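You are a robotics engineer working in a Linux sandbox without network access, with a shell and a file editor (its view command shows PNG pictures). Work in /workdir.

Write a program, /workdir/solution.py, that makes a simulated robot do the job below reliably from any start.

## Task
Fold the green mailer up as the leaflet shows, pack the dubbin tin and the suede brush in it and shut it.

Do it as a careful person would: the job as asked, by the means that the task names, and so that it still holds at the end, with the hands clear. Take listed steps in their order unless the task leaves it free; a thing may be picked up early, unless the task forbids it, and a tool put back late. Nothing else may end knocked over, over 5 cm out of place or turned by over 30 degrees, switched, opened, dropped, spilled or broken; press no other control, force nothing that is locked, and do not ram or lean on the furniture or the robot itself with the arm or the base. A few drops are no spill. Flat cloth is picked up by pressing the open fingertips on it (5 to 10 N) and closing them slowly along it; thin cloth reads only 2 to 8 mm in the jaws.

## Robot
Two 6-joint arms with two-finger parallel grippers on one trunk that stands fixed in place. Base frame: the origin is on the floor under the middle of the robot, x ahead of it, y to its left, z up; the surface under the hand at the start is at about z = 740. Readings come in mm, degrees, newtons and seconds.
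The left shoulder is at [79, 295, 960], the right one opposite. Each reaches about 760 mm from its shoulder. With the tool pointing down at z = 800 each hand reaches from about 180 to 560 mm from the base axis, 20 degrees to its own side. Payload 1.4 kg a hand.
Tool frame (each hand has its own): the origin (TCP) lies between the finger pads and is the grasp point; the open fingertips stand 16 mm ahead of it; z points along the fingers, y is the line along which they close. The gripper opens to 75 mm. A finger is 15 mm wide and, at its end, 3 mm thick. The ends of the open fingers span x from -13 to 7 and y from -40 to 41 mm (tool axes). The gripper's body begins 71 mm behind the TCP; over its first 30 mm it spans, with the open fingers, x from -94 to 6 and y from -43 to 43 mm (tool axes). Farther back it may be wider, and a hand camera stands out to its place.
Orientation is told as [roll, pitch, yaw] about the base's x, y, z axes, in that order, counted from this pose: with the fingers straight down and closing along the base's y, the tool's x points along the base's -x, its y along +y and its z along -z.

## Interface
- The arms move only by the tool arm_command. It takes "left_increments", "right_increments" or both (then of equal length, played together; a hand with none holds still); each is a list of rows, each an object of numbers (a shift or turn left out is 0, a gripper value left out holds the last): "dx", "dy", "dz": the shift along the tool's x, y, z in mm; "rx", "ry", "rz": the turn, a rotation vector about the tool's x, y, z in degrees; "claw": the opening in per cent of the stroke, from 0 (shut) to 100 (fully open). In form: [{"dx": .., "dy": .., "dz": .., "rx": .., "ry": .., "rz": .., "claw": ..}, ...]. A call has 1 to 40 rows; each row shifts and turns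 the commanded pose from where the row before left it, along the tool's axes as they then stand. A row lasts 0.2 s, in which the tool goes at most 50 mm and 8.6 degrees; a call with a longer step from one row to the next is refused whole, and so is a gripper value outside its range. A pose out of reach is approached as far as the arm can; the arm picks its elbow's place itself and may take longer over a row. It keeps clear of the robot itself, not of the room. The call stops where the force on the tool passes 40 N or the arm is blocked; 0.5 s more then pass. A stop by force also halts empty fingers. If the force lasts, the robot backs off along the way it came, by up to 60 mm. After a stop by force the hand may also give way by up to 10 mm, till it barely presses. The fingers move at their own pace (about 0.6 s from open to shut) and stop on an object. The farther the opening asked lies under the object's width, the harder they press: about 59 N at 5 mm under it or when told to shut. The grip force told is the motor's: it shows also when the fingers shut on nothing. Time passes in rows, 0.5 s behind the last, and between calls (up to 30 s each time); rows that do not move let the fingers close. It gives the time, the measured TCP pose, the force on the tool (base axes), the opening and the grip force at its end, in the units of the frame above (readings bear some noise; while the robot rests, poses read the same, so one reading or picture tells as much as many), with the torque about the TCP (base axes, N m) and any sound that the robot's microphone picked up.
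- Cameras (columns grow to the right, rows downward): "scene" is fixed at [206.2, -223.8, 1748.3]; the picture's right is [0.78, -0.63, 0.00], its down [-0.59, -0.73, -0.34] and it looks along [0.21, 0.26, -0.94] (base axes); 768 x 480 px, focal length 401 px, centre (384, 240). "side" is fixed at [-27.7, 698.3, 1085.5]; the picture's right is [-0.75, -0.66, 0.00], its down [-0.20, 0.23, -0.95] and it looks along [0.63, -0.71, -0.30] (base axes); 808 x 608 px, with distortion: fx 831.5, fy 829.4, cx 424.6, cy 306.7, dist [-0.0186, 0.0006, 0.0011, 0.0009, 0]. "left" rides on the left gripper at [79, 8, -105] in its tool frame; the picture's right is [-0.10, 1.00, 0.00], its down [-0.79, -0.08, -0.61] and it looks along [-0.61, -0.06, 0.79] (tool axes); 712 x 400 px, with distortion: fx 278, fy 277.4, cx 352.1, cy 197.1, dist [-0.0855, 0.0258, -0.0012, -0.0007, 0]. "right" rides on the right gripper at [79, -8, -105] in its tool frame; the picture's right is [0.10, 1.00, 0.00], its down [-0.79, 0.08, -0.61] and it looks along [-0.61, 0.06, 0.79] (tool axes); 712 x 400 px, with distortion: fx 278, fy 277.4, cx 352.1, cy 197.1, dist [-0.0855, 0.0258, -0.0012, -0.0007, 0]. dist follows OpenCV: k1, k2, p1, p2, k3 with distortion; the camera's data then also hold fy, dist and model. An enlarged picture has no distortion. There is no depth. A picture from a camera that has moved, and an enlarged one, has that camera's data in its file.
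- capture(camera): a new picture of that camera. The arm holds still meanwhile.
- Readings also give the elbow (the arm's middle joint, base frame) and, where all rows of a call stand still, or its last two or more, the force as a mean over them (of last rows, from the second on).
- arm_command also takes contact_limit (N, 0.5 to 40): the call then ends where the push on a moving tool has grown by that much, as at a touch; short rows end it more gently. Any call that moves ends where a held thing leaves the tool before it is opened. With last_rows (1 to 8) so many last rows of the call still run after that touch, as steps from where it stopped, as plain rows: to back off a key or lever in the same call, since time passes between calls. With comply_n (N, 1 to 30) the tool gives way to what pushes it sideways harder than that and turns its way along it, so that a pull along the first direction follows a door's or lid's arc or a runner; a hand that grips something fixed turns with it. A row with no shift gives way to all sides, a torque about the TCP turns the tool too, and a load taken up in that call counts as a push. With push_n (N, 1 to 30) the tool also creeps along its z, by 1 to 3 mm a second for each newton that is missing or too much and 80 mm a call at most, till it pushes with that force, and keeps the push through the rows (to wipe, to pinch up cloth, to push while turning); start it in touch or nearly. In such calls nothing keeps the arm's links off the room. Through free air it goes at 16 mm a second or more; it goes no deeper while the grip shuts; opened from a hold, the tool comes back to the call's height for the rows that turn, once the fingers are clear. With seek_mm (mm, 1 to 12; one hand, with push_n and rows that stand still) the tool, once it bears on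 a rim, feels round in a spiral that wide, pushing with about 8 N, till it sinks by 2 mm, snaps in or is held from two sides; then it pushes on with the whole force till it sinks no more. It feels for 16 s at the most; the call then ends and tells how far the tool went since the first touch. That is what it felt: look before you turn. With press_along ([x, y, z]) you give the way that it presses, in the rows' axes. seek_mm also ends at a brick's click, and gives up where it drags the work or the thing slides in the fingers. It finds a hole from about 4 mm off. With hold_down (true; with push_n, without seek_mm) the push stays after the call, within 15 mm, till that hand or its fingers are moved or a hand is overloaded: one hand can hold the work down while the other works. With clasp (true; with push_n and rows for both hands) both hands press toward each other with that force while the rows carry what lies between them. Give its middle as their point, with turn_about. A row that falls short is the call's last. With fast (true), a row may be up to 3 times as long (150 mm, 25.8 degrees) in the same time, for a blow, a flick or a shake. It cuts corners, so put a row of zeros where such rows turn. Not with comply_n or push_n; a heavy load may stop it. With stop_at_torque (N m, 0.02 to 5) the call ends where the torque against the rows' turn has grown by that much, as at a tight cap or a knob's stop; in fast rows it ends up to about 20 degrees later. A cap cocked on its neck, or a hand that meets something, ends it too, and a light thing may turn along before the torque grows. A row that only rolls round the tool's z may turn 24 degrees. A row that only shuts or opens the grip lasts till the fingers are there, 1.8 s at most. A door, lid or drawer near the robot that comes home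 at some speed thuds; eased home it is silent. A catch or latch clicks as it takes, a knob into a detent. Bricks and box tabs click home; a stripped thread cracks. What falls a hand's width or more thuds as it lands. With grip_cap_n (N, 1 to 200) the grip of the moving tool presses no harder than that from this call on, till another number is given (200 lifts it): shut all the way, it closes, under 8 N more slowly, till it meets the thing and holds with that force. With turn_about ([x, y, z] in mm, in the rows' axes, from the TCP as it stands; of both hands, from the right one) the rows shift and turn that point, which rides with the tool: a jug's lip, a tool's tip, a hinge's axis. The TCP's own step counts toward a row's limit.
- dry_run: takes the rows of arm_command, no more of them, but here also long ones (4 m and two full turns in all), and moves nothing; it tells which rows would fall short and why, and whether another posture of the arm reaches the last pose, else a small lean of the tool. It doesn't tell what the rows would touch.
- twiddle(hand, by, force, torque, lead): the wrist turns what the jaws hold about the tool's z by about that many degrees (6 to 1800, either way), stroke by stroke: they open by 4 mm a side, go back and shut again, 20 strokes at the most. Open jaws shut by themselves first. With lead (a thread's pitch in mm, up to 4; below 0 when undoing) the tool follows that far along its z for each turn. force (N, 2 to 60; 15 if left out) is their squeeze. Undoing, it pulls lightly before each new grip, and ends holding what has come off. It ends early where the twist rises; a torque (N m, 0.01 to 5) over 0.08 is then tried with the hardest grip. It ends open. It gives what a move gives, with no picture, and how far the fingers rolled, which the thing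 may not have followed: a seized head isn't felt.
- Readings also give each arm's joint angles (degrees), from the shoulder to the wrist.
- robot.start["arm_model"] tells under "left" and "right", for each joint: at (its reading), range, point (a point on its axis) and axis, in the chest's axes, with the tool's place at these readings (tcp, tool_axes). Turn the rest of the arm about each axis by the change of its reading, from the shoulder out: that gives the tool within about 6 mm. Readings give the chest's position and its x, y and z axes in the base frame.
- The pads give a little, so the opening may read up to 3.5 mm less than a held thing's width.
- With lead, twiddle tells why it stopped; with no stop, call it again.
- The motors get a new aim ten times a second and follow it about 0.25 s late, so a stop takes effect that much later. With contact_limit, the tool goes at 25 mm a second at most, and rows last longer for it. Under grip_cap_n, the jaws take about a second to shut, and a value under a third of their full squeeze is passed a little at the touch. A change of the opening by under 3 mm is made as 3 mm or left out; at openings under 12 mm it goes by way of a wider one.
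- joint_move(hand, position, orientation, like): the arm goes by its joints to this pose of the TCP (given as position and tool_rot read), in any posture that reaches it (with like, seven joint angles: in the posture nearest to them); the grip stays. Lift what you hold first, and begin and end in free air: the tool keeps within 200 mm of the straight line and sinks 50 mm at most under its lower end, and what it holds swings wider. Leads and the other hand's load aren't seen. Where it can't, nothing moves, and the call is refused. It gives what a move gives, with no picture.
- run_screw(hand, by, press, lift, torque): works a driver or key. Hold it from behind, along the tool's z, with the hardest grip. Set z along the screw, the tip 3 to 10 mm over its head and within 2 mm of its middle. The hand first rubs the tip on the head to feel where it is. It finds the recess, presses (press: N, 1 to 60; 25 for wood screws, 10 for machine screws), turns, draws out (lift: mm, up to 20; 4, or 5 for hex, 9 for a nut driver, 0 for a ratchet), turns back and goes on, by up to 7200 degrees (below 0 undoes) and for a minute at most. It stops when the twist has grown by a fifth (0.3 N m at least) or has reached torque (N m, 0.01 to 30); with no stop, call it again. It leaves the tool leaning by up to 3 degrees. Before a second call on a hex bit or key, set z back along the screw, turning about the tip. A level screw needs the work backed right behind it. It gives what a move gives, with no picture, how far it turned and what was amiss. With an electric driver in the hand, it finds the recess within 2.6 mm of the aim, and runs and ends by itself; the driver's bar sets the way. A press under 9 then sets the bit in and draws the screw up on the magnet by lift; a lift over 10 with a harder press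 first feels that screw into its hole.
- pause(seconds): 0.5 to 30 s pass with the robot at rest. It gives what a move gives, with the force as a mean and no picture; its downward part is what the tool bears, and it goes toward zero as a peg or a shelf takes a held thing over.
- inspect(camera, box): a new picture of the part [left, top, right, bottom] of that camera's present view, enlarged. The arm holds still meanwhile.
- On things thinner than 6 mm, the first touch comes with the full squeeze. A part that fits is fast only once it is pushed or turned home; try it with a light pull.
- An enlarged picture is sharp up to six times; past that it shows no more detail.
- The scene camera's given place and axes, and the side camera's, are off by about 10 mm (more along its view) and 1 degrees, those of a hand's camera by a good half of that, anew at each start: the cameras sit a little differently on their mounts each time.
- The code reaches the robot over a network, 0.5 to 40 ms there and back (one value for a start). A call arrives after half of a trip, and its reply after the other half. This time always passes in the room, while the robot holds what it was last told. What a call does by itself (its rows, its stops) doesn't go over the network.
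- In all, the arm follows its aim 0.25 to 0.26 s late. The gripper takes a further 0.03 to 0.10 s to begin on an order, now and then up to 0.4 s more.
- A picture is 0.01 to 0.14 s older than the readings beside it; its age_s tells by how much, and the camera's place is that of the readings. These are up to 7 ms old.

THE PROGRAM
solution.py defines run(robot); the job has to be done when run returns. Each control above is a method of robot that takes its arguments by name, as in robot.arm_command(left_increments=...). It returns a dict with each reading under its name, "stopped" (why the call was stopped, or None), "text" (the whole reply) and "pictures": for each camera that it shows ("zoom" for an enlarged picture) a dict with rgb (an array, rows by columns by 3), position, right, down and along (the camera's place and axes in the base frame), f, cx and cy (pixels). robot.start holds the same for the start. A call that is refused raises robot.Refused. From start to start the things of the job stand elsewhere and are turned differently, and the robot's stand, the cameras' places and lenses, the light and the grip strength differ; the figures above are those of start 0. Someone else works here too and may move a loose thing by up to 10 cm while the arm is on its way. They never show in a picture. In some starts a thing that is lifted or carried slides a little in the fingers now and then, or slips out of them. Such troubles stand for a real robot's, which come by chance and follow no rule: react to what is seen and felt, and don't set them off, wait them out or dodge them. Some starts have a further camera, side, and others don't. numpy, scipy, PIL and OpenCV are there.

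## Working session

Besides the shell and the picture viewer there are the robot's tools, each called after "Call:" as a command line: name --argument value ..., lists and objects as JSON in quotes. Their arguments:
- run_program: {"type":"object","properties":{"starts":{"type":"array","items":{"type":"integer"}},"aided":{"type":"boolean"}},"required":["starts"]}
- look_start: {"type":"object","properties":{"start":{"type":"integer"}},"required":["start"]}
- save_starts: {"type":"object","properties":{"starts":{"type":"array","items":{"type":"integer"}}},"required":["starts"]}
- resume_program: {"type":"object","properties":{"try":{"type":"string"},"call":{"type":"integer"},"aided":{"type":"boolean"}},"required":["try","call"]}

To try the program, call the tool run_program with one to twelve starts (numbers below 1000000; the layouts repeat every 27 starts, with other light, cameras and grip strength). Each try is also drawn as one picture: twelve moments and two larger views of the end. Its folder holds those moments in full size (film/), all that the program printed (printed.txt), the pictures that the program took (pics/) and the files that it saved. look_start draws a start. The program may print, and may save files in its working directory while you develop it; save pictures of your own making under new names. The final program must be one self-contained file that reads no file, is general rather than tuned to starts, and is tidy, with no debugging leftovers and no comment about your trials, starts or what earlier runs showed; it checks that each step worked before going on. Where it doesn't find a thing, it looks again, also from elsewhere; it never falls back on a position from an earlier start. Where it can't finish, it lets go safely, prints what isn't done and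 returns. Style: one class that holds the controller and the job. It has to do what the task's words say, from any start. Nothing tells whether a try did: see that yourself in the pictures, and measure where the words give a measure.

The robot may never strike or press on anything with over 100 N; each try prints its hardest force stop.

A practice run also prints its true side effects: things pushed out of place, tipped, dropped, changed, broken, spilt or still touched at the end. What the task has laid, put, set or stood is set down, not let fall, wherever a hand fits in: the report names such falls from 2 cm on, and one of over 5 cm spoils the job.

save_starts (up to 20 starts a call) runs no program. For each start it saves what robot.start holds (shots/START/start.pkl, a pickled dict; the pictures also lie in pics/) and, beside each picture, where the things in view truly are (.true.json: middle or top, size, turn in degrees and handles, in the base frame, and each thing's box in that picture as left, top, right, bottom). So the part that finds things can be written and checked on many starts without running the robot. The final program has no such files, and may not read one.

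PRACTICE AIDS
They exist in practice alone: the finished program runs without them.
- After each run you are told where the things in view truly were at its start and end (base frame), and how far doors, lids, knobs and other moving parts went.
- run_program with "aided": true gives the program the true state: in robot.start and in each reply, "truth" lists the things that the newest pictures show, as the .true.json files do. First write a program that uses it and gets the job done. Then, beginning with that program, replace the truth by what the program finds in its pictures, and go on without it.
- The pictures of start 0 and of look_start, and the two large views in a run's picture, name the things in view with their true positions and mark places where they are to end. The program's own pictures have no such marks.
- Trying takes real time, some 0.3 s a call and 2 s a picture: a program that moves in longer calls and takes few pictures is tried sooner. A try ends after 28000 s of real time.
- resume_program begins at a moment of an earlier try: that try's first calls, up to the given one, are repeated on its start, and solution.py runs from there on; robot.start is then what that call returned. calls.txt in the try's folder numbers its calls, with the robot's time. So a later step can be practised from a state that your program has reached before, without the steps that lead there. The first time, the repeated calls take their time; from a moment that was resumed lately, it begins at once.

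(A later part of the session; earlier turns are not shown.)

Call:
run_program --starts '[37,13,39,43,52,38,49,44,10,33,45,53]' --aided true

```text
start 37: the program ran to its end; ended at 390 s after 256 calls; force stops 0; side effects: none; picture: runs/092_start37/film.png
truly, at the start (base frame, mm): green mailer middle [419.0, 41.0, 741.0], turned -50.0 degrees; dubbin tin middle [478.0, 305.0, 750.0], turned -70.0 degrees; green mailer inside top [422.0, 44.0, 743.0], turned -50.0 degrees; suede brush middle [341.0, -263.0, 752.0], turned -125.0 degrees; green mailer front wall middle [360.0, -9.0, 741.0], turned to 0.0 degrees (shut 90.0, open 0.0); green mailer right front ear middle [431.0, -91.0, 741.0], turned to -0.0 degrees (shut 90.0, open 0.0); green mailer left front ear middle [291.0, 74.0, 741.0], turned to -0.0 degrees (shut 90.0, open 0.0); green mailer right outer wall middle [492.0, -45.0, 741.0], turned to -0.0 degrees (shut 90.0, open 0.0); green mailer left outer wall middle [346.0, 127.0, 741.0], turned to -0.0 degrees (shut 90.0, open 0.0); green mailer right wall top middle [510.0, -66.0, 741.0], turned to 0.0 degrees (shut 90.0, open 0.0); green mailer left wall top middle [328.0, 149.0, 741.0], turned to 0.0 degrees (shut 90.0, open 0.0); green mailer right inner wall middle [528.0, -87.0, 741.0], turned to 0.0 degrees (shut 90.0, open 0.0); green mailer left inner wall middle [310.0, 169.0, 741.0], turned to 0.0 degrees (shut 90.0, open 0.0); green mailer back wall middle [479.0, 92.0, 741.0], turned to -0.0 degrees (shut 90.0, open 0.0); green mailer right back ear middle [547.0, 8.0, 741.0], turned to 0.0 degrees (shut 90.0, open 0.0); green mailer left back ear middle [408.0, 173.0, 741.0], turned to 0.0 degrees (shut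 90.0, open 0.0)
truly, at the end (base frame, mm): green mailer middle [279.0, 3.0, 741.0], turned -10.0 degrees; dubbin tin middle [530.0, 334.0, 750.0], turned -69.0 degrees; green mailer inside top [279.0, 7.0, 743.0], turned -10.0 degrees; suede brush middle [299.0, -363.0, 752.0], turned -120.0 degrees; scrap tray middle [410.0, -465.0, 752.0], turned -90.0 degrees; green mailer tuck flap middle [318.0, 216.0, 793.0], turned to 0.9 degrees (shut 90.0, open 0.0); boot stud middle [458.0, -600.0, 870.0], turned -90.0 degrees; worn stud middle [502.0, -600.0, 866.0], turned -90.0 degrees; green mailer lid middle [306.0, 151.0, 763.0], turned to 24.2 degrees (shut 90.0, open 0.0); green mailer left lid wing middle [213.0, 169.0, 763.0], turned to 0.0 degrees (shut 90.0, open 0.0); green mailer right lid wing middle [399.0, 135.0, 763.0], turned to 0.0 degrees (shut 90.0, open 0.0); green mailer right front ear middle [371.0, -90.0, 750.0], turned to 0.6 degrees (shut 90.0, open 0.0); green mailer back wall middle [293.0, 80.0, 742.0], turned to 0.0 degrees (shut 90.0, open 0.0); green mailer front wall middle [265.0, -72.0, 750.0], turned to 20.0 degrees (shut 90.0, open 0.0); green mailer left back ear middle [186.0, 98.0, 742.0], turned to 0.5 degrees (shut 90.0, open 0.0); green mailer right back ear middle [399.0, 59.0, 742.0], turned to 1.3 degrees (shut 90.0, open 0.0)
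truly, parts that move: green mailer front wall turns from 90 (shut) to 0 (open) degrees: 0 at the start, 0 to 48.6 on the way, 20 at the end; green mailer right front ear turns from 90 (shut) to 0 (open) degrees: -0 at the start, -0 to 0.6 on the way, 0.6 at the end; green mailer left front ear turns from 90 (shut) to 0 (open) degrees: -0 at the start, -0 to -0 on the way, 0 at the end; green mailer right outer wall turns from 90 (shut) to 0 (open) degrees: -0 at the start, -0 to 3.5 on the way, 0.6 at the end; green mailer left outer wall turns from 90 (shut) to 0 (open) degrees: -0 at the start, -38.8 to -0 on the way, -19.5 at the end; green mailer right wall top turns from 90 (shut) to 0 (open) degrees: 0 at the start, 0 to 0.1 on the way, 0.1 at the end; green mailer left wall top turns from 90 (shut) to 0 (open) degrees: 0 at the start, -0.5 to 0 on the way, -0.5 at the end; green mailer right inner wall turns from 90 (shut) to 0 (open) degrees: 0 at the start, 0 to 0 on the way, 0 at the end

start 13: the program ran to its end; ended at 1574 s after 919 calls; force stops 1, the hardest at 40 N; side effects: none; picture: runs/092_start13/film.png
truly, at the start (base frame, mm): green mailer middle [435.0, 10.0, 741.0], turned -22.0 degrees; dubbin tin middle [471.0, 350.0, 750.0], turned 112.0 degrees; green mailer inside top [436.0, 14.0, 743.0], turned -22.0 degrees; suede brush middle [552.0, -140.0, 752.0], turned 55.0 degrees; boot stud middle [508.0, -500.0, 870.0], turned -90.0 degrees; worn stud middle [552.0, -500.0, 866.0], turned -90.0 degrees; scrap tray middle [460.0, -365.0, 752.0], turned -90.0 degrees; green mailer left lid wing middle [406.0, 190.0, 741.0], turned to 0.0 degrees (shut 90.0, open 0.0); green mailer left back ear middle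 [364.0, 122.0, 741.0], turned to 0.0 degrees (shut 90.0, open 0.0); green mailer tuck flap middle [521.0, 220.0, 741.0], turned to -0.0 degrees (shut 90.0, open 0.0)
truly, at the end (base frame, mm): green mailer middle [453.0, -3.0, 741.0], turned 2.0 degrees; dubbin tin middle [418.0, 13.0, 753.0], turned -163.0 degrees; green mailer inside top [453.0, 1.0, 743.0], turned 2.0 degrees; suede brush middle [486.0, 1.0, 755.0], turned 91.0 degrees; boot stud middle [508.0, -500.0, 870.0], turned -90.0 degrees; scrap tray middle [460.0, -365.0, 752.0], turned -90.0 degrees; worn stud middle [552.0, -500.0, 866.0], turned -90.0 degrees; green mailer left front ear middle [369.0, -36.0, 765.0], turned to 89.5 degrees (shut 90.0, open 0.0); green mailer front wall middle [455.0, -57.0, 766.0], turned to 89.4 degrees (shut 90.0, open 0.0); green mailer tuck flap middle [455.0, -54.0, 765.0], turned to 87.9 degrees (shut 90.0, open 0.0); green mailer back wall middle [452.0, 50.0, 766.0], turned to 91.1 degrees (shut 90.0, open 0.0); green mailer left back ear middle [367.0, 25.0, 764.0], turned to 89.5 degrees (shut 90.0, open 0.0); green mailer left wall top middle [368.0, -5.0, 791.0], turned to 80.1 degrees (shut 90.0, open 0.0); green mailer left outer wall middle [365.0, -5.0, 766.0], turned to 89.5 degrees (shut 90.0, open 0.0); green mailer left lid wing middle [380.0, -5.0, 771.0], turned to 102.3 degrees (shut 90.0, open 0.0); green mailer left inner wall middle [372.0, -5.0, 768.0], turned to 99.0 degrees (shut 90.0, open 0.0)
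truly, parts that move: green mailer left lid wing turns from 90 (shut) to 0 (open) degrees: 0 at the start, 0 to 172 on the way, 102.3 at the end; green mailer left back ear turns from 90 (shut) to 0 (open) degrees: 0 at the start, -22.1 to 153.8 on the way, 89.5 at the end; green mailer tuck flap turns from 90 (shut) to 0 (open) degrees: -0 at the start, -14.3 to 112.8 on the way, 87.9 at the end; green mailer front wall turns from 90 (shut) to 0 (open) degrees: 0 at the start, 0 to 145.5 on the way, 89.4 at the end; green mailer right front ear turns from 90 (shut) to 0 (open) degrees: -0 at the start, -26.3 to 159.6 on the way, 89.5 at the end; green mailer left front ear turns from 90 (shut) to 0 (open) degrees: -0 at the start, -26.3 to 158.2 on the way, 89.5 at the end; green mailer lid turns from 90 (shut) to 0 (open) degrees: -0 at the start, -23 to 91.5 on the way, 91.5 at the end; green mailer left inner wall turns from 90 (shut) to 0 (open) degrees: -0 at the start, -0 to 112.2 on the way, 99 at the end

start 39: the program ran to its end; ended at 1669 s after 958 calls; force stops 1, the hardest at 40 N; side effects: none; picture: runs/092_start39/film.png
truly, at the start (base frame, mm): green mailer middle [414.0, -31.0, 741.0], turned -26.0 degrees; dubbin tin middle [442.0, 298.0, 750.0], turned -42.0 degrees; green mailer inside top [416.0, -27.0, 743.0], turned -26.0 degrees; suede brush middle [374.0, -230.0, 752.0], turned 81.0 degrees; green mailer front wall middle [381.0, -101.0, 741.0], turned to 0.0 degrees (shut 90.0, open 0.0); green mailer right front ear middle [478.0, -147.0, 741.0], turned to -0.0 degrees (shut 90.0, open 0.0); green mailer left front ear middle [284.0, -53.0, 741.0], turned to -0.0 degrees (shut 90.0, open 0.0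); green mailer left back ear middle [351.0, 85.0, 741.0], turned to 0.0 degrees (shut 90.0, open 0.0); green mailer right outer wall middle [516.0, -80.0, 741.0], turned to -0.0 degrees (shut 90.0, open 0.0); green mailer left lid wing middle [397.0, 150.0, 741.0], turned to 0.0 degrees (shut 90.0, open 0.0); green mailer left inner wall middle [263.0, 42.0, 741.0], turned to 0.0 degrees (shut 90.0, open 0.0); green mailer left outer wall middle [313.0, 18.0, 741.0], turned to -0.0 degrees (shut 90.0, open 0.0); green mailer left wall top middle [288.0, 30.0, 741.0], turned to 0.0 degrees (shut 90.0, open 0.0); green mailer right wall top middle [541.0, -93.0, 741.0], turned to 0.0 degrees (shut 90.0, open 0.0); green mailer right inner wall middle [566.0, -104.0, 741.0], turned to 0.0 degrees (shut 90.0, open 0.0); green mailer back wall middle [449.0, 39.0, 741.0], turned to -0.0 degrees (shut 90.0, open 0.0)
truly, at the end (base frame, mm): green mailer middle [442.0, -2.0, 741.0], turned 1.0 degrees; dubbin tin middle [407.0, 10.0, 753.0], turned 47.0 degrees; green mailer inside top [442.0, 2.0, 743.0], turned 1.0 degrees; suede brush middle [473.0, 2.0, 755.0], turned 90.0 degrees; boot stud middle [458.0, -550.0, 870.0], turned -90.0 degrees; scrap tray middle [410.0, -415.0, 752.0], turned -90.0 degrees; worn stud middle [502.0, -550.0, 866.0], turned -90.0 degrees; green mailer front wall middle [443.0, -56.0, 766.0], turned to 88.2 degrees (shut 90.0, open 0.0); green mailer left front ear middle [358.0, -34.0, 765.0], turned to 89.4 degrees (shut 90.0, open 0.0); green mailer tuck flap middle [443.0, -53.0, 765.0], turned to 88.4 degrees (shut 90.0, open 0.0); green mailer back wall middle [441.0, 51.0, 766.0], turned to 91.5 degrees (shut 90.0, open 0.0);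 green mailer left back ear middle [357.0, 27.0, 764.0], turned to 89.5 degrees (shut 90.0, open 0.0); green mailer left wall top middle [357.0, -3.0, 791.0], turned to 79.6 degrees (shut 90.0, open 0.0); green mailer left lid wing middle [369.0, -3.0, 771.0], turned to 102.0 degrees (shut 90.0, open 0.0); green mailer left outer wall middle [354.0, -3.0, 766.0], turned to 89.5 degrees (shut 90.0, open 0.0); green mailer left inner wall middle [361.0, -3.0, 768.0], turned to 99.4 degrees (shut 90.0, open 0.0)
truly, parts that move: green mailer front wall turns from 90 (shut) to 0 (open) degrees: 0 at the start, 0 to 145.4 on the way, 88.2 at the end; green mailer right front ear turns from 90 (shut) to 0 (open) degrees: -0 at the start, -26 to 152.7 on the way, 89.5 at the end; green mailer left front ear turns from 90 (shut) to 0 (open) degrees: -0 at the start, -26 to 159 on the way, 89.4 at the end; green mailer left back ear turns from 90 (shut) to 0 (open) degrees: 0 at the start, -24.5 to 141.1 on the way, 89.5 at the end; green mailer right outer wall turns from 90 (shut) to 0 (open) degrees: -0 at the start, -0 to 90.5 on the way, 89.5 at the end; green mailer left lid wing turns from 90 (shut) to 0 (open) degrees: 0 at the start, 0 to 172 on the way, 102 at the end; green mailer left inner wall turns from 90 (shut) to 0 (open) degrees: 0 at the start, 0 to 111.8 on the way, 99.4 at the end; green mailer left outer wall turns from 90 (shut) to 0 (open) degrees: -0 at the start, -0 to 91.1 on the way, 89.5 at the end

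start 43: the program ran to its end; ended at 1412 s after 823 calls; force stops 0; side effects: none; picture: runs/092_start43/film.png
truly, at the start (base frame, mm): green mailer middle [426.0, -37.0, 741.0], turned -123.0 degrees; dubbin tin middle [502.0, 208.0, 750.0], turned 141.0 degrees; green mailer inside top [430.0, -39.0, 743.0], turned -123.0 degrees; suede brush middle [398.0, -275.0, 752.0], turned -14.0 degrees; boot stud middle [458.0, -600.0, 870.0], turned -90.0 degrees; worn stud middle [502.0, -600.0, 866.0], turned -90.0 degrees; scrap tray middle [410.0, -465.0, 752.0], turned -90.0 degrees; green mailer right inner wall middle [335.0, -178.0, 741.0], turned to 0.0 degrees (shut 90.0, open 0.0)
truly, at the end (base frame, mm): green mailer middle [440.0, -10.0, 741.0], turned 1.0 degrees; dubbin tin middle [407.0, 4.0, 753.0], turned -113.0 degrees; green mailer inside top [440.0, -6.0, 743.0], turned 1.0 degrees; suede brush middle [469.0, -6.0, 755.0], turned 91.0 degrees; scrap tray middle [410.0, -465.0, 752.0], turned -90.0 degrees; boot stud middle [458.0, -600.0, 870.0], turned -90.0 degrees; worn stud middle [502.0, -600.0, 866.0], turned -90.0 degrees; green mailer left front ear middle [355.0, -42.0, 765.0], turned to 89.5 degrees (shut 90.0, open 0.0); green mailer front wall middle [441.0, -64.0, 766.0], turned to 89.5 degrees (shut 90.0, open 0.0); green mailer tuck flap middle [441.0, -61.0, 765.0], turned to 87.9 degrees (shut 90.0, open 0.0); green mailer back wall middle [439.0, 43.0, 766.0], turned to 91.1 degrees (shut 90.0, open 0.0); green mailer left back ear middle [354.0, 18.0, 764.0], turned to 89.5 degrees (shut 90.0, open 0.0); green mailer left wall top middle [355.0, -12.0, 791.0], turned to 80.6 degrees (shut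 90.0, open 0.0); green mailer left lid wing middle [366.0, -11.0, 771.0], turned to 102.2 degrees (shut 90.0, open 0.0); green mailer left outer wall middle [351.0, -12.0, 766.0], turned to 89.5 degrees (shut 90.0, open 0.0); green mailer left inner wall middle [358.0, -11.0, 768.0], turned to 98.5 degrees (shut 90.0, open 0.0)
truly, parts that move: green mailer right inner wall turns from 90 (shut) to 0 (open) degrees: 0 at the start, 0 to 111.3 on the way, 99.4 at the end; green mailer right wall top turns from 90 (shut) to 0 (open) degrees: 0 at the start, 0 to 98 on the way, 79.7 at the end; green mailer right back ear turns from 90 (shut) to 0 (open) degrees: 0 at the start, -26.7 to 146.1 on the way, 89.5 at the end; green mailer right outer wall turns from 90 (shut) to 0 (open) degrees: -0 at the start, -0 to 90.6 on the way, 89.5 at the end; green mailer right lid wing turns from 90 (shut) to 0 (open) degrees: 0 at the start, 0 to 172 on the way, 88.7 at the end; green mailer right front ear turns from 90 (shut) to 0 (open) degrees: -0 at the start, -27.8 to 155.1 on the way, 89.5 at the end; green mailer back wall turns from 90 (shut) to 0 (open) degrees: -0 at the start, -0.4 to 147.3 on the way, 91.1 at the end; green mailer lid turns from 90 (shut) to 0 (open) degrees: -0 at the start, -25.2 to 91.5 on the way, 91.5 at the end

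start 52: the program ran to its end; ended at 1390 s after 806 calls; force stops 0; side effects: none; picture: runs/092_start52/film.png
truly, at the start (base frame, mm): green mailer middle [389.0, -166.0, 741.0], turned -31.0 degrees; dubbin tin middle [628.0, 278.0, 750.0], turned -144.0 degrees; green mailer inside top [391.0, -162.0, 743.0], turned -31.0 degrees; suede brush middle [340.0, -330.0, 752.0], turned -101.0 degrees; green mailer front wall middle [349.0, -232.0, 741.0], turned to 0.0 degrees (shut 90.0, open 0.0); green mailer left back ear middle [337.0, -44.0, 741.0], turned to 0.0 degrees (shut 90.0, open 0.0); green mailer right front ear middle [442.0, -287.0, 741.0], turned to -0.0 degrees (shut 90.0, open 0.0); green mailer left inner wall middle [245.0, -79.0, 741.0], turned to -0.0 degrees (shut 90.0, open 0.0); green mailer left lid wing middle [389.0, 17.0, 741.0], turned to 0.0 degrees (shut 90.0, open 0.0); green mailer left wall top middle [269.0, -93.0, 741.0], turned to -0.0 degrees (shut 90.0, open 0.0); green mailer left outer wall middle [293.0, -107.0, 741.0], turned to -0.0 degrees (shut 90.0, open 0.0); green mailer right outer wall middle [486.0, -224.0, 741.0], turned to -0.0 degrees (shut 90.0, open 0.0); green mailer left front ear middle [257.0, -175.0, 741.0], turned to -0.0 degrees (shut 90.0, open 0.0); green mailer right wall top middle [510.0, -238.0, 741.0], turned to 0.0 degrees (shut 90.0, open 0.0); green mailer right inner wall middle [533.0, -253.0, 741.0], turned to 0.0 degrees (shut 90.0, open 0.0); green mailer back wall middle [430.0, -99.0, 741.0], turned to -0.0 degrees (shut 90.0, open 0.0)
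truly, at the end (base frame, mm): green mailer middle [440.0, -10.0, 741.0], turned 1.0 degrees; dubbin tin middle [408.0, 11.0, 753.0], turned -54.0 degrees; green mailer inside top [440.0, -6.0, 743.0], turned 1.0 degrees; suede brush middle [469.0, -7.0, 755.0], turned -93.0 degrees; scrap tray middle [410.0, -465.0, 752.0], turned -90.0 degrees; boot stud middle [458.0, -600.0, 870.0], turned -90.0 degrees; worn stud middle [502.0, -600.0, 866.0], turned -90.0 degrees; green mailer left front ear middle [356.0, -43.0, 765.0], turned to 89.5 degrees (shut 90.0, open 0.0); green mailer front wall middle [441.0, -64.0, 766.0], turned to 89.5 degrees (shut 90.0, open 0.0); green mailer tuck flap middle [441.0, -61.0, 765.0], turned to 87.9 degrees (shut 90.0, open 0.0); green mailer back wall middle [439.0, 43.0, 766.0], turned to 91.1 degrees (shut 90.0, open 0.0); green mailer left back ear middle [354.0, 18.0, 764.0], turned to 89.5 degrees (shut 90.0, open 0.0); green mailer left wall top middle [355.0, -12.0, 791.0], turned to 80.9 degrees (shut 90.0, open 0.0); green mailer left outer wall middle [352.0, -12.0, 766.0], turned to 89.5 degrees (shut 90.0, open 0.0); green mailer left lid wing middle [367.0, -12.0, 771.0], turned to 102.1 degrees (shut 90.0, open 0.0); green mailer left inner wall middle [359.0, -12.0, 768.0], turned to 98.2 degrees (shut 90.0, open 0.0)
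truly, parts that move: green mailer front wall turns from 90 (shut) to 0 (open) degrees: 0 at the start, 0 to 147.1 on the way, 89.5 at the end; green mailer left back ear turns from 90 (shut) to 0 (open) degrees: 0 at the start, -25.5 to 147 on the way, 89.5 at the end; green mailer right front ear turns from 90 (shut) to 0 (open) degrees: -0 at the start, -29.6 to 165.3 on the way, 89.5 at the end; green mailer left inner wall turns from 90 (shut) to 0 (open) degrees: -0 at the start, -0 to 106.7 on the way, 98.2 at the end; green mailer left lid wing turns from 90 (shut) to 0 (open) degrees: 0 at the start, 0 to 172 on the way, 102.1 at the end; green mailer left wall top turns from 90 (shut) to 0 (open) degrees: -0 at the start, -0 to 99.4 on the way, 80.9 at the end; green mailer left outer wall turns from 90 (shut) to 0 (open) degrees: -0 at the start, -0 to 90.7 on the way, 89.5 at the end; green mailer right outer wall turns from 90 (shut) to 0 (open) degrees: -0 at the start, -0 to 90.8 on the way, 89.5 at the end

start 38: the program ran to its end; ended at 1404 s after 811 calls; force stops 0; side effects: none; picture: runs/092_start38/film.png
truly, at the start (base frame, mm): green mailer middle [534.0, 54.0, 741.0], turned 115.0 degrees; dubbin tin middle [502.0, 359.0, 750.0], turned 91.0 degrees; green mailer inside top [530.0, 52.0, 743.0], turned 115.0 degrees; suede brush middle [398.0, -181.0, 752.0], turned -105.0 degrees; green mailer tuck flap middle [328.0, -42.0, 741.0], turned to -0.0 degrees (shut 90.0, open 0.0); green mailer right back ear middle [419.0, 119.0, 741.0], turned to 0.0 degrees (shut 90.0, open 0.0); green mailer right lid wing middle [353.0, 74.0, 741.0], turned to 0.0 degrees (shut 90.0, open 0.0); green mailer lid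 middle [394.0, -11.0, 741.0], turned to -0.0 degrees (shut 90.0, open 0.0); green mailer right inner wall middle [463.0, 206.0, 741.0], turned to 0.0 degrees (shut 90.0, open 0.0); green mailer left lid wing middle [432.0, -98.0, 741.0], turned to 0.0 degrees (shut 90.0, open 0.0); green mailer right wall top middle [475.0, 181.0, 741.0], turned to 0.0 degrees (shut 90.0, open 0.0); green mailer right outer wall middle [486.0, 156.0, 741.0], turned to -0.0 degrees (shut 90.0, open 0.0); green mailer back wall middle [463.0, 21.0, 741.0], turned to -0.0 degrees (shut 90.0, open 0.0); green mailer left back ear middle [510.0, -77.0, 741.0], turned to 0.0 degrees (shut 90.0, open 0.0); green mailer right front ear middle [558.0, 184.0, 741.0], turned to -0.0 degrees (shut 90.0, open 0.0); green mailer front wall middle [604.0, 86.0, 741.0], turned to 0.0 degrees (shut 90.0, open 0.0)
truly, at the end (base frame, mm): green mailer middle [438.0, -10.0, 741.0], turned -3.0 degrees; dubbin tin middle [403.0, 6.0, 753.0], turned 159.0 degrees; green mailer inside top [438.0, -6.0, 743.0], turned -3.0 degrees; suede brush middle [466.0, -8.0, 755.0], turned -94.0 degrees; boot stud middle [508.0, -550.0, 870.0], turned -90.0 degrees; scrap tray middle [460.0, -415.0, 752.0], turned -90.0 degrees; worn stud middle [552.0, -550.0, 866.0], turned -90.0 degrees; green mailer front wall middle [434.0, -64.0, 766.0], turned to 89.5 degrees (shut 90.0, open 0.0); green mailer tuck flap middle [435.0, -61.0, 765.0], turned to 87.9 degrees (shut 90.0, open 0.0); green mailer left front ear middle [351.0, -35.0, 765.0], turned to 89.5 degrees (shut 90.0, open 0.0); green mailer left back ear middle [354.0, 25.0, 764.0], turned to 89.5 degrees (shut 90.0, open 0.0); green mailer back wall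 middle [441.0, 43.0, 766.0], turned to 91.1 degrees (shut 90.0, open 0.0); green mailer left wall top middle [352.0, -5.0, 791.0], turned to 80.0 degrees (shut 90.0, open 0.0); green mailer left lid wing middle [364.0, -5.0, 771.0], turned to 102.2 degrees (shut 90.0, open 0.0)
truly, parts that move: green mailer tuck flap turns from 90 (shut) to 0 (open) degrees: -0 at the start, -17.9 to 112.1 on the way, 87.9 at the end; green mailer right back ear turns from 90 (shut) to 0 (open) degrees: 0 at the start, -23.4 to 142.2 on the way, 89.5 at the end; green mailer right lid wing turns from 90 (shut) to 0 (open) degrees: 0 at the start, 0 to 172 on the way, 88.7 at the end; green mailer lid turns from 90 (shut) to 0 (open) degrees: -0 at the start, -23.8 to 91.5 on the way, 91.5 at the end; green mailer right inner wall turns from 90 (shut) to 0 (open) degrees: 0 at the start, 0 to 111.4 on the way, 99.5 at the end; green mailer left lid wing turns from 90 (shut) to 0 (open) degrees: 0 at the start, 0 to 172 on the way, 102.2 at the end; green mailer right wall top turns from 90 (shut) to 0 (open) degrees: 0 at the start, 0 to 94.2 on the way, 79.5 at the end; green mailer right outer wall turns from 90 (shut) to 0 (open) degrees: -0 at the start, -0 to 90.6 on the way, 89.5 at the end

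start 49: the program ran to its end; ended at 1470 s after 861 calls; force stops 1, the hardest at 40 N; side effects: none; picture: runs/092_start49/film.png
truly, at the start (base frame, mm): green mailer middle [520.0, -182.0, 741.0], turned 61.0 degrees; dubbin tin middle [460.0, 161.0, 750.0], turned -26.0 degrees; green mailer inside top [516.0, -180.0, 743.0], turned 61.0 degrees; suede brush middle [380.0, -391.0, 752.0], turned -115.0 degrees; green mailer tuck flap middle [321.0, -72.0, 741.0], turned to -0.0 degrees (shut 90.0, open 0.0); green mailer right lid wing middle [430.0, -24.0, 741.0], turned to 0.0 degrees (shut 90.0, open 0.0); green mailer lid middle [385.0, -107.0, 741.0], turned to -0.0 degrees (shut 90.0, open 0.0); green mailer left lid wing middle [338.0, -189.0, 741.0], turned to 0.0 degrees (shut 90.0, open 0.0); green mailer left back ear middle [400.0, -240.0, 741.0], turned to 0.0 degrees (shut 90.0, open 0.0); green mailer left inner wall middle [438.0, -329.0, 741.0], turned to 0.0 degrees (shut 90.0, open 0.0); green mailer right back ear middle [505.0, -51.0, 741.0], turned to 0.0 degrees (shut 90.0, open 0.0); green mailer left wall top middle [451.0, -306.0, 741.0], turned to 0.0 degrees (shut 90.0, open 0.0); green mailer back wall middle [451.0, -144.0, 741.0], turned to -0.0 degrees (shut 90.0, open 0.0); green mailer left outer wall middle [465.0, -281.0, 741.0], turned to -0.0 degrees (shut 90.0, open 0.0); green mailer left front ear middle [534.0, -314.0, 741.0], turned to -0.0 degrees (shut 90.0, open 0.0); green mailer right outer wall middle [575.0, -84.0, 741.0], turned to -0.0 degrees (shut 90.0, open 0.0)
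truly, at the end (base frame, mm): green mailer middle [433.0, -8.0, 741.0], turned 0.0 degrees; dubbin tin middle [395.0, 13.0, 753.0], turned 79.0 degrees; green mailer inside top [433.0, -4.0, 743.0], turned 0.0 degrees; suede brush middle [465.0, -5.0, 755.0], turned -88.0 degrees; scrap tray middle [410.0, -565.0, 752.0], turned -90.0 degrees; boot stud middle [458.0, -700.0, 870.0], turned -90.0 degrees; worn stud middle [502.0, -700.0, 866.0], turned -90.0 degrees; green mailer front wall middle [433.0, -62.0, 766.0], turned to 89.5 degrees (shut 90.0, open 0.0); green mailer tuck flap middle [433.0, -59.0, 765.0], turned to 87.9 degrees (shut 90.0, open 0.0); green mailer left front ear middle [348.0, -38.0, 765.0], turned to 89.5 degrees (shut 90.0, open 0.0); green mailer back wall middle [433.0, 45.0, 766.0], turned to 91.1 degrees (shut 90.0, open 0.0); green mailer left back ear middle [348.0, 23.0, 764.0], turned to 89.5 degrees (shut 90.0, open 0.0); green mailer left wall top middle [348.0, -7.0, 791.0], turned to 80.5 degrees (shut 90.0, open 0.0); green mailer left lid wing middle [356.0, -7.0, 771.0], turned to 88.7 degrees (shut 90.0, open 0.0); green mailer left inner wall middle [351.0, -7.0, 768.0], turned to 98.5 degrees (shut 90.0, open 0.0); green mailer left outer wall middle [344.0, -7.0, 766.0], turned to 89.5 degrees (shut 90.0, open 0.0)
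truly, parts that move: green mailer tuck flap turns from 90 (shut) to 0 (open) degrees: -0 at the start, -17.4 to 114.5 on the way, 87.9 at the end; green mailer right lid wing turns from 90 (shut) to 0 (open) degrees: 0 at the start, -0.1 to 172 on the way, 102.2 at the end; green mailer lid turns from 90 (shut) to 0 (open) degrees: -0 at the start, -22.3 to 91.5 on the way, 91.5 at the end; green mailer left lid wing turns from 90 (shut) to 0 (open) degrees: 0 at the start, 0 to 172 on the way, 88.7 at the end; green mailer left back ear turns from 90 (shut) to 0 (open) degrees: 0 at the start, -25.2 to 147.6 on the way, 89.5 at the end; green mailer left inner wall turns from 90 (shut) to 0 (open) degrees: 0 at the start, 0 to 106.2 on the way, 98.5 at the end; green mailer right back ear turns from 90 (shut) to 0 (open) degrees: 0 at the start, -25.2 to 141.3 on the way, 89.5 at the end; green mailer left wall top turns from 90 (shut) to 0 (open) degrees: 0 at the start, 0 to 99.2 on the way, 80.5 at the end

start 44: the program ran to its end; ended at 1334 s after 768 calls; force stops 0; side effects: none; picture: runs/092_start44/film.png
truly, at the start (base frame, mm): green mailer middle [461.0, 112.0, 741.0], turned -84.0 degrees; dubbin tin middle [424.0, 363.0, 750.0], turned 48.0 degrees; green mailer inside top [465.0, 112.0, 743.0], turned -84.0 degrees; suede brush middle [735.0, -163.0, 752.0], turned 153.0 degrees; green mailer left front ear middle [374.0, 212.0, 741.0], turned to -0.0 degrees (shut 90.0, open 0.0); boot stud middle [558.0, -550.0, 870.0], turned -90.0 degrees; green mailer left inner wall middle [444.0, 279.0, 741.0], turned to 0.0 degrees (shut 90.0, open 0.0); green mailer left wall top middle [447.0, 252.0, 741.0], turned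 to 0.0 degrees (shut 90.0, open 0.0); green mailer left outer wall middle [450.0, 225.0, 741.0], turned to -0.0 degrees (shut 90.0, open 0.0); scrap tray middle [510.0, -415.0, 752.0], turned -90.0 degrees; worn stud middle [602.0, -550.0, 866.0], turned -90.0 degrees; green mailer front wall middle [383.0, 104.0, 741.0], turned to 0.0 degrees (shut 90.0, open 0.0); green mailer left back ear middle [526.0, 227.0, 741.0], turned to 0.0 degrees (shut 90.0, open 0.0); green mailer back wall middle [539.0, 120.0, 741.0], turned to -0.0 degrees (shut 90.0, open 0.0); green mailer right front ear middle [395.0, -3.0, 741.0], turned to -0.0 degrees (shut 90.0, open 0.0); green mailer left lid wing middle [606.0, 222.0, 741.0], turned to 0.0 degrees (shut 90.0, open 0.0)
truly, at the end (base frame, mm): green mailer middle [444.0, 6.0, 741.0], turned 2.0 degrees; dubbin tin middle [407.0, 18.0, 753.0], turned 123.0 degrees; green mailer inside top [443.0, 10.0, 743.0], turned 2.0 degrees; suede brush middle [475.0, 11.0, 755.0], turned -87.0 degrees; scrap tray middle [510.0, -415.0, 752.0], turned -90.0 degrees; boot stud middle [558.0, -550.0, 870.0], turned -90.0 degrees; worn stud middle [602.0, -550.0, 866.0], turned -90.0 degrees; green mailer back wall middle [442.0, 59.0, 766.0], turned to 91.1 degrees (shut 90.0, open 0.0); green mailer left front ear middle [359.0, -28.0, 765.0], turned to 89.5 degrees (shut 90.0, open 0.0); green mailer left back ear middle [357.0, 33.0, 764.0], turned to 89.5 degrees (shut 90.0, open 0.0); green mailer front wall middle [445.0, -48.0, 766.0], turned to 89.4 degrees (shut 90.0, open 0.0); green mailer tuck flap middle [445.0, -45.0, 765.0], turned to 87.9 degrees (shut 90.0, open 0.0); green mailer left wall top middle [358.0, 3.0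, 791.0], turned to 80.5 degrees (shut 90.0, open 0.0); green mailer left lid wing middle [370.0, 4.0, 771.0], turned to 102.2 degrees (shut 90.0, open 0.0); green mailer left inner wall middle [362.0, 3.0, 768.0], turned to 98.5 degrees (shut 90.0, open 0.0); green mailer left outer wall middle [355.0, 3.0, 766.0], turned to 89.5 degrees (shut 90.0, open 0.0)
truly, parts that move: green mailer left front ear turns from 90 (shut) to 0 (open) degrees: -0 at the start, -21.9 to 156.5 on the way, 89.5 at the end; green mailer left inner wall turns from 90 (shut) to 0 (open) degrees: 0 at the start, 0 to 106.8 on the way, 98.5 at the end; green mailer left wall top turns from 90 (shut) to 0 (open) degrees: 0 at the start, 0 to 99.4 on the way, 80.5 at the end; green mailer left outer wall turns from 90 (shut) to 0 (open) degrees: -0 at the start, -0.7 to 90.6 on the way, 89.5 at the end; green mailer front wall turns from 90 (shut) to 0 (open) degrees: 0 at the start, 0 to 143.9 on the way, 89.4 at the end; green mailer left back ear turns from 90 (shut) to 0 (open) degrees: 0 at the start, -21.8 to 147.3 on the way, 89.5 at the end; green mailer back wall turns from 90 (shut) to 0 (open) degrees: -0 at the start, -0.4 to 145.6 on the way, 91.1 at the end; green mailer right front ear turns from 90 (shut) to 0 (open) degrees: -0 at the start, -21.9 to 150.9 on the way, 89.5 at the end

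start 10: the program ran to its end; ended at 1535 s after 912 calls; force stops 0; side effects: none; picture: runs/092_start10/film.png
truly, at the start (base frame, mm): green mailer middle [419.0, 41.0, 741.0], turned -50.0 degrees; dubbin tin middle [478.0, 305.0, 750.0], turned -70.0 degrees; green mailer inside top [422.0, 44.0, 743.0], turned -50.0 degrees; suede brush middle [341.0, -263.0, 752.0], turned -125.0 degrees; green mailer front wall middle [360.0, -9.0, 741.0], turned to 0.0 degrees (shut 90.0, open 0.0); green mailer right front ear middle [431.0, -91.0, 741.0], turned to -0.0 degrees (shut 90.0, open 0.0); green mailer right outer wall middle [492.0, -45.0, 741.0], turned to -0.0 degrees (shut 90.0, open 0.0); green mailer left front ear middle [291.0, 74.0, 741.0], turned to -0.0 degrees (shut 90.0, open 0.0); green mailer right wall top middle [510.0, -66.0, 741.0], turned to 0.0 degrees (shut 90.0, open 0.0); green mailer right inner wall middle [528.0, -87.0, 741.0], turned to 0.0 degrees (shut 90.0, open 0.0); green mailer left outer wall middle [346.0, 127.0, 741.0], turned to -0.0 degrees (shut 90.0, open 0.0); green mailer right back ear middle [547.0, 9.0, 741.0], turned to 0.0 degrees (shut 90.0, open 0.0); green mailer back wall middle [479.0, 92.0, 741.0], turned to -0.0 degrees (shut 90.0, open 0.0); green mailer left wall top middle [328.0, 149.0, 741.0], turned to 0.0 degrees (shut 90.0, open 0.0); green mailer left inner wall middle [310.0, 169.0, 741.0], turned to 0.0 degrees (shut 90.0, open 0.0); green mailer left back ear middle [408.0, 173.0, 741.0], turned to 0.0 degrees (shut 90.0, open 0.0)
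truly, at the end (base frame, mm): green mailer middle [440.0, 5.0, 741.0], turned 1.0 degrees; dubbin tin middle [407.0, 20.0, 753.0], turned 18.0 degrees; green mailer inside top [440.0, 9.0, 743.0], turned 1.0 degrees; suede brush middle [472.0, 9.0, 755.0], turned -89.0 degrees; scrap tray middle [410.0, -465.0, 752.0], turned -90.0 degrees; boot stud middle [458.0, -600.0, 870.0], turned -90.0 degrees; worn stud middle [502.0, -600.0, 866.0], turned -90.0 degrees; green mailer back wall middle [439.0, 58.0, 766.0], turned to 91.1 degrees (shut 90.0, open 0.0); green mailer left back ear middle [355.0, 33.0, 764.0], turned to 89.5 degrees (shut 90.0, open 0.0); green mailer front wall middle [441.0, -49.0, 766.0], turned to 89.4 degrees (shut 90.0, open 0.0); green mailer left front ear middle [356.0, -27.0, 765.0], turned to 89.5 degrees (shut 90.0, open 0.0); green mailer tuck flap middle [442.0, -46.0, 765.0], turned to 87.9 degrees (shut 90.0, open 0.0); green mailer left wall top middle [355.0, 3.0, 791.0], turned to 80.4 degrees (shut 90.0, open 0.0); green mailer left lid wing middle [367.0, 3.0, 771.0], turned to 102.1 degrees (shut 90.0, open 0.0); green mailer left inner wall middle [359.0, 3.0, 768.0], turned to 98.7 degrees (shut 90.0, open 0.0); green mailer left outer wall middle [352.0, 3.0, 766.0], turned to 89.5 degrees (shut 90.0, open 0.0)
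truly, parts that move: green mailer front wall turns from 90 (shut) to 0 (open) degrees: 0 at the start, 0 to 146.6 on the way, 89.4 at the end; green mailer right front ear turns from 90 (shut) to 0 (open) degrees: -0 at the start, -27.9 to 157.8 on the way, 89.5 at the end; green mailer right outer wall turns from 90 (shut) to 0 (open) degrees: -0 at the start, -0 to 90.6 on the way, 89.5 at the end; green mailer left front ear turns from 90 (shut) to 0 (open) degrees: -0 at the start, -27.9 to 157.2 on the way, 89.5 at the end; green mailer right wall top turns from 90 (shut) to 0 (open) degrees: 0 at the start, 0 to 97.8 on the way, 80.3 at the end; green mailer right inner wall turns from 90 (shut) to 0 (open) degrees: 0 at the start, 0 to 106.9 on the way, 98.7 at the end; green mailer left outer wall turns from 90 (shut) to 0 (open) degrees: -0 at the start, -0 to 90.6 on the way, 89.5 at the end; green mailer right back ear turns from 90 (shut) to 0 (open) degrees: 0 at the start, -27.8 to 140.8 on the way, 89.5 at the end

start 33: the program ran to its end; ended at 1665 s after 909 calls; force stops 0; side effects: none; picture: runs/092_start33/film.png
truly, at the start (base frame, mm): green mailer middle [378.0, -49.0, 741.0], turned -82.0 degrees; dubbin tin middle [581.0, 160.0, 750.0], turned 137.0 degrees; green mailer inside top [382.0, -48.0, 743.0], turned -82.0 degrees; suede brush middle [308.0, -274.0, 752.0], turned 98.0 degrees; green mailer right inner wall middle [401.0, -216.0, 741.0], turned to 0.0 degrees (shut 90.0, open 0.0); green mailer right wall top middle [398.0, -189.0, 741.0], turned to 0.0 degrees (shut 90.0, open 0.0); green mailer right outer wall middle [394.0, -161.0, 741.0], turned to -0.0 degrees (shut 90.0, open 0.0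); green mailer right front ear middle [317.0, -167.0, 741.0], turned to -0.0 degrees (shut 90.0, open 0.0); green mailer right back ear middle [469.0, -145.0, 741.0], turned to 0.0 degrees (shut 90.0, open 0.0); green mailer front wall middle [301.0, -60.0, 741.0], turned to 0.0 degrees (shut 90.0, open 0.0); green mailer right lid wing middle [546.0, -121.0, 741.0], turned to 0.0 degrees (shut 90.0, open 0.0); green mailer back wall middle [456.0, -38.0, 741.0], turned to -0.0 degrees (shut 90.0, open 0.0); scrap tray middle [360.0, -465.0, 752.0], turned -90.0 degrees; green mailer lid middle [531.0, -28.0, 741.0], turned to -0.0 degrees (shut 90.0, open 0.0); green mailer left front ear middle [287.0, 47.0, 741.0], turned to -0.0 degrees (shut 90.0, open 0.0); green mailer left outer wall middle [363.0, 63.0, 741.0], turned to -0.0 degrees (shut 90.0, open 0.0)
truly, at the end (base frame, mm): green mailer middle [421.0, -5.0, 741.0], turned -95.0 degrees; dubbin tin middle [614.0, 185.0, 750.0], turned 137.0 degrees; green mailer inside top [425.0, -5.0, 743.0], turned -95.0 degrees; suede brush middle [308.0, -303.0, 752.0], turned 156.0 degrees; scrap tray middle [360.0, -465.0, 752.0], turned -90.0 degrees; boot stud middle [408.0, -600.0, 870.0], turned -90.0 degrees; worn stud middle [452.0, -600.0, 866.0], turned -90.0 degrees; green mailer right wall top middle [411.0, -123.0, 784.0], turned to 41.2 degrees (shut 90.0, open 0.0); green mailer left inner wall middle [436.0, 163.0, 743.0], turned to -0.0 degrees (shut 90.0, open 0.0); green mailer right inner wall middle [413.0, -99.0, 792.0], turned to 73.6 degrees (shut 90.0, open 0.0); green mailer right lid wing middle [486.0, -105.0, 842.0], turned to -0.3 degrees (shut 90.0, open 0.0); green mailer left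 wall top middle [434.0, 136.0, 742.0], turned to -0.0 degrees (shut 90.0, open 0.0); green mailer right outer wall middle [412.0, -108.0, 761.0], turned to 52.1 degrees (shut 90.0, open 0.0); green mailer right front ear middle [382.0, -87.0, 766.0], turned to 89.5 degrees (shut 90.0, open 0.0); green mailer right back ear middle [449.0, -96.0, 769.0], turned to 80.3 degrees (shut 90.0, open 0.0); green mailer left front ear middle [397.0, 82.0, 766.0], turned to 91.5 degrees (shut 90.0, open 0.0)
truly, parts that move: green mailer right inner wall turns from 90 (shut) to 0 (open) degrees: 0 at the start, 0 to 124 on the way, 73.6 at the end; green mailer right wall top turns from 90 (shut) to 0 (open) degrees: 0 at the start, 0 to 72.5 on the way, 41.2 at the end; green mailer right outer wall turns from 90 (shut) to 0 (open) degrees: -0 at the start, -0 to 91.3 on the way, 52.1 at the end; green mailer right front ear turns from 90 (shut) to 0 (open) degrees: -0 at the start, -27.9 to 162.8 on the way, 89.5 at the end; green mailer right back ear turns from 90 (shut) to 0 (open) degrees: 0 at the start, -3.5 to 137.6 on the way, 80.3 at the end; green mailer front wall turns from 90 (shut) to 0 (open) degrees: 0 at the start, 0 to 146.4 on the way, 86.9 at the end; green mailer right lid wing turns from 90 (shut) to 0 (open) degrees: 0 at the start, -0.5 to 0 on the way, -0.3 at the end; green mailer back wall turns from 90 (shut) to 0 (open) degrees: -0 at the start, -0.2 to 136.4 on the way, 78.3 at the end

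start 45: the program ran to its end; ended at 1844 s after 1022 calls; force stops 0; side effects: none; picture: runs/092_start45/film.png
truly, at the start (base frame, mm): green mailer middle [408.0, 117.0, 741.0], turned 176.0 degrees; dubbin tin middle [359.0, 303.0, 750.0], turned 141.0 degrees; green mailer inside top [407.0, 113.0, 743.0], turned 176.0 degrees; suede brush middle [345.0, -264.0, 752.0], turned 162.0 degrees; green mailer right front ear middle [305.0, 201.0, 741.0], turned to -0.0 degrees (shut 90.0, open 0.0); green mailer front wall middle [413.0, 195.0, 741.0], turned to 0.0 degrees (shut 90.0, open 0.0); green mailer right outer wall middle [295.0, 125.0, 741.0], turned to -0.0 degrees (shut 90.0, open 0.0); green mailer right lid wing middle [303.0, -32.0, 741.0], turned to 0.0 degrees (shut 90.0, open 0.0); green mailer right wall top middle [267.0, 126.0, 741.0], turned to 0.0 degrees (shut 90.0, open 0.0); green mailer right inner wall middle [240.0, 128.0, 741.0], turned to 0.0 degrees (shut 90.0, open 0.0); green mailer right back ear middle [295.0, 48.0, 741.0], turned to 0.0 degrees (shut 90.0, open 0.0); green mailer lid middle [398.0, -37.0, 741.0], turned to -0.0 degrees (shut 90.0, open 0.0); green mailer tuck flap middle [393.0, -109.0, 741.0], turned to -0.0 degrees (shut 90.0, open 0.0); green mailer left front ear middle [520.0, 187.0, 741.0], turned to -0.0 degrees (shut 90.0, open 0.0); green mailer back wall middle [403.0, 39.0, 741.0], turned to -0.0 degrees (shut 90.0, open 0.0); green mailer left outer wall middle [520.0, 110.0, 741.0], turned to -0.0 degrees (shut 90.0, open 0.0)
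truly, at the end (base frame, mm): green mailer middle [446.0, -16.0, 741.0], turned -91.0 degrees; dubbin tin middle [355.0, 324.0, 750.0], turned 66.0 degrees; green mailer inside top [450.0, -16.0, 743.0], turned -91.0 degrees; suede brush middle [434.0, -349.0, 752.0], turned 179.0 degrees; scrap tray middle [360.0, -465.0, 752.0], turned -90.0 degrees; boot stud middle [408.0, -600.0, 870.0], turned -90.0 degrees; worn stud middle [452.0, -600.0, 866.0], turned -90.0 degrees; green mailer right wall top middle [444.0, -133.0, 785.0], turned to 33.7 degrees (shut 90.0, open 0.0); green mailer right inner wall middle [445.0, -111.0, 796.0], turned to 73.1 degrees (shut 90.0, open 0.0); green mailer left inner wall middle [449.0, 152.0, 742.0], turned to -0.0 degrees (shut 90.0, open 0.0); green mailer right lid wing middle [510.0, -112.0, 843.0], turned to 0.0 degrees (shut 90.0, open 0.0); green mailer right outer wall middle [445.0, -119.0, 762.0], turned to 54.1 degrees (shut 90.0, open 0.0); green mailer right front ear middle [413.0, -101.0, 766.0], turned to 89.7 degrees (shut 90.0, open 0.0); green mailer left wall top middle [448.0, 125.0, 742.0], turned to 0.0 degrees (shut 90.0, open 0.0); green mailer right back ear middle [479.0, -103.0, 768.0], turned to 86.4 degrees (shut 90.0, open 0.0); green mailer left lid wing middle [513.0, 77.0, 843.0], turned to -0.8 degrees (shut 90.0, open 0.0)
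truly, parts that move: green mailer right front ear turns from 90 (shut) to 0 (open) degrees: -0 at the start, -27.9 to 158.4 on the way, 89.7 at the end; green mailer front wall turns from 90 (shut) to 0 (open) degrees: 0 at the start, 0 to 146.6 on the way, 87.1 at the end; green mailer right outer wall turns from 90 (shut) to 0 (open) degrees: -0 at the start, -0 to 96.3 on the way, 54.1 at the end; green mailer right lid wing turns from 90 (shut) to 0 (open) degrees: 0 at the start, 0 to 0 on the way, 0 at the end; green mailer right wall top turns from 90 (shut) to 0 (open) degrees: 0 at the start, -0.1 to 61.1 on the way, 33.7 at the end; green mailer right inner wall turns from 90 (shut) to 0 (open) degrees: 0 at the start, 0 to 123.7 on the way, 73.1 at the end; green mailer right back ear turns from 90 (shut) to 0 (open) degrees: 0 at the start, -8.3 to 145.3 on the way, 86.4 at the end; green mailer lid turns from 90 (shut) to 0 (open) degrees: -0 at the start, -24.4 to 49.3 on the way, 3 at the end

start 53: the program ran to its end; ended at 1528 s after 828 calls; force stops 0; side effects: none; picture: runs/092_start53/film.png
truly, at the start (base frame, mm): green mailer middle [428.0, 93.0, 741.0], turned -41.0 degrees; dubbin tin middle [424.0, 408.0, 750.0], turned 121.0 degrees; green mailer inside top [430.0, 96.0, 743.0], turned -41.0 degrees; suede brush middle [330.0, -187.0, 752.0], turned 165.0 degrees; green mailer front wall middle [377.0, 34.0, 741.0], turned to 0.0 degrees (shut 90.0, open 0.0); green mailer left inner wall middle [301.0, 203.0, 741.0], turned to 0.0 degrees (shut 90.0, open 0.0); green mailer left front ear middle [296.0, 106.0, 741.0], turned to -0.0 degrees (shut 90.0, open 0.0); green mailer left back ear middle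 [397.0, 222.0, 741.0], turned to 0.0 degrees (shut 90.0, open 0.0); green mailer left wall top middle [322.0, 185.0, 741.0], turned to 0.0 degrees (shut 90.0, open 0.0); green mailer left outer wall middle [343.0, 167.0, 741.0], turned to -0.0 degrees (shut 90.0, open 0.0); green mailer right front ear middle [459.0, -36.0, 741.0], turned to -0.0 degrees (shut 90.0, open 0.0); green mailer left lid wing middle [459.0, 272.0, 741.0], turned to 0.0 degrees (shut 90.0, open 0.0); green mailer back wall middle [479.0, 152.0, 741.0], turned to -0.0 degrees (shut 90.0, open 0.0); green mailer right outer wall middle [513.0, 18.0, 741.0], turned to -0.0 degrees (shut 90.0, open 0.0); green mailer lid middle [529.0, 209.0, 741.0], turned to -0.0 degrees (shut 90.0, open 0.0); green mailer right wall top middle [534.0, 0.0, 741.0], turned to 0.0 degrees (shut 90.0, open 0.0)
truly, at the end (base frame, mm): green mailer middle [428.0, 56.0, 741.0], turned -90.0 degrees; dubbin tin middle [424.0, 408.0, 750.0], turned 121.0 degrees; green mailer inside top [432.0, 56.0, 743.0], turned -90.0 degrees; suede brush middle [320.0, -252.0, 752.0], turned 136.0 degrees; boot stud middle [458.0, -500.0, 870.0], turned -90.0 degrees; worn stud middle [502.0, -500.0, 866.0], turned -90.0 degrees; scrap tray middle [410.0, -365.0, 752.0], turned -90.0 degrees; green mailer left inner wall middle [429.0, 224.0, 742.0], turned to -0.0 degrees (shut 90.0, open 0.0); green mailer left wall top middle [429.0, 197.0, 742.0], turned to -0.0 degrees (shut 90.0, open 0.0); green mailer left lid wing middle [501.0, 150.0, 842.0], turned to 0.0 degrees (shut 90.0, open 0.0); green mailer left front ear middle [396.0, 140.0, 767.0], turned to 93.0 degrees (shut 90.0, open 0.0); green mailer left outer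 wall middle [428.0, 169.0, 742.0], turned to 0.7 degrees (shut 90.0, open 0.0); green mailer left back ear middle [463.0, 143.0, 768.0], turned to 83.6 degrees (shut 90.0, open 0.0); green mailer right wall top middle [427.0, -62.0, 784.0], turned to 46.1 degrees (shut 90.0, open 0.0); green mailer front wall middle [372.0, 56.0, 766.0], turned to 85.1 degrees (shut 90.0, open 0.0); green mailer tuck flap middle [515.0, 55.0, 912.0], turned to -1.5 degrees (shut 90.0, open 0.0)
truly, parts that move: green mailer front wall turns from 90 (shut) to 0 (open) degrees: 0 at the start, 0 to 145.2 on the way, 85.1 at the end; green mailer left inner wall turns from 90 (shut) to 0 (open) degrees: 0 at the start, 0 to 0 on the way, -0 at the end; green mailer left front ear turns from 90 (shut) to 0 (open) degrees: -0 at the start, -25.4 to 160.4 on the way, 93 at the end; green mailer left back ear turns from 90 (shut) to 0 (open) degrees: 0 at the start, -4.9 to 143.2 on the way, 83.6 at the end; green mailer left wall top turns from 90 (shut) to 0 (open) degrees: 0 at the start, 0 to 0 on the way, -0 at the end; green mailer left outer wall turns from 90 (shut) to 0 (open) degrees: -0 at the start, -0 to 3 on the way, 0.7 at the end; green mailer right front ear turns from 90 (shut) to 0 (open) degrees: -0 at the start, -25.4 to 152.6 on the way, 89.4 at the end; green mailer left lid wing turns from 90 (shut) to 0 (open) degrees: 0 at the start, 0 to 0 on the way, 0 at the end
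```

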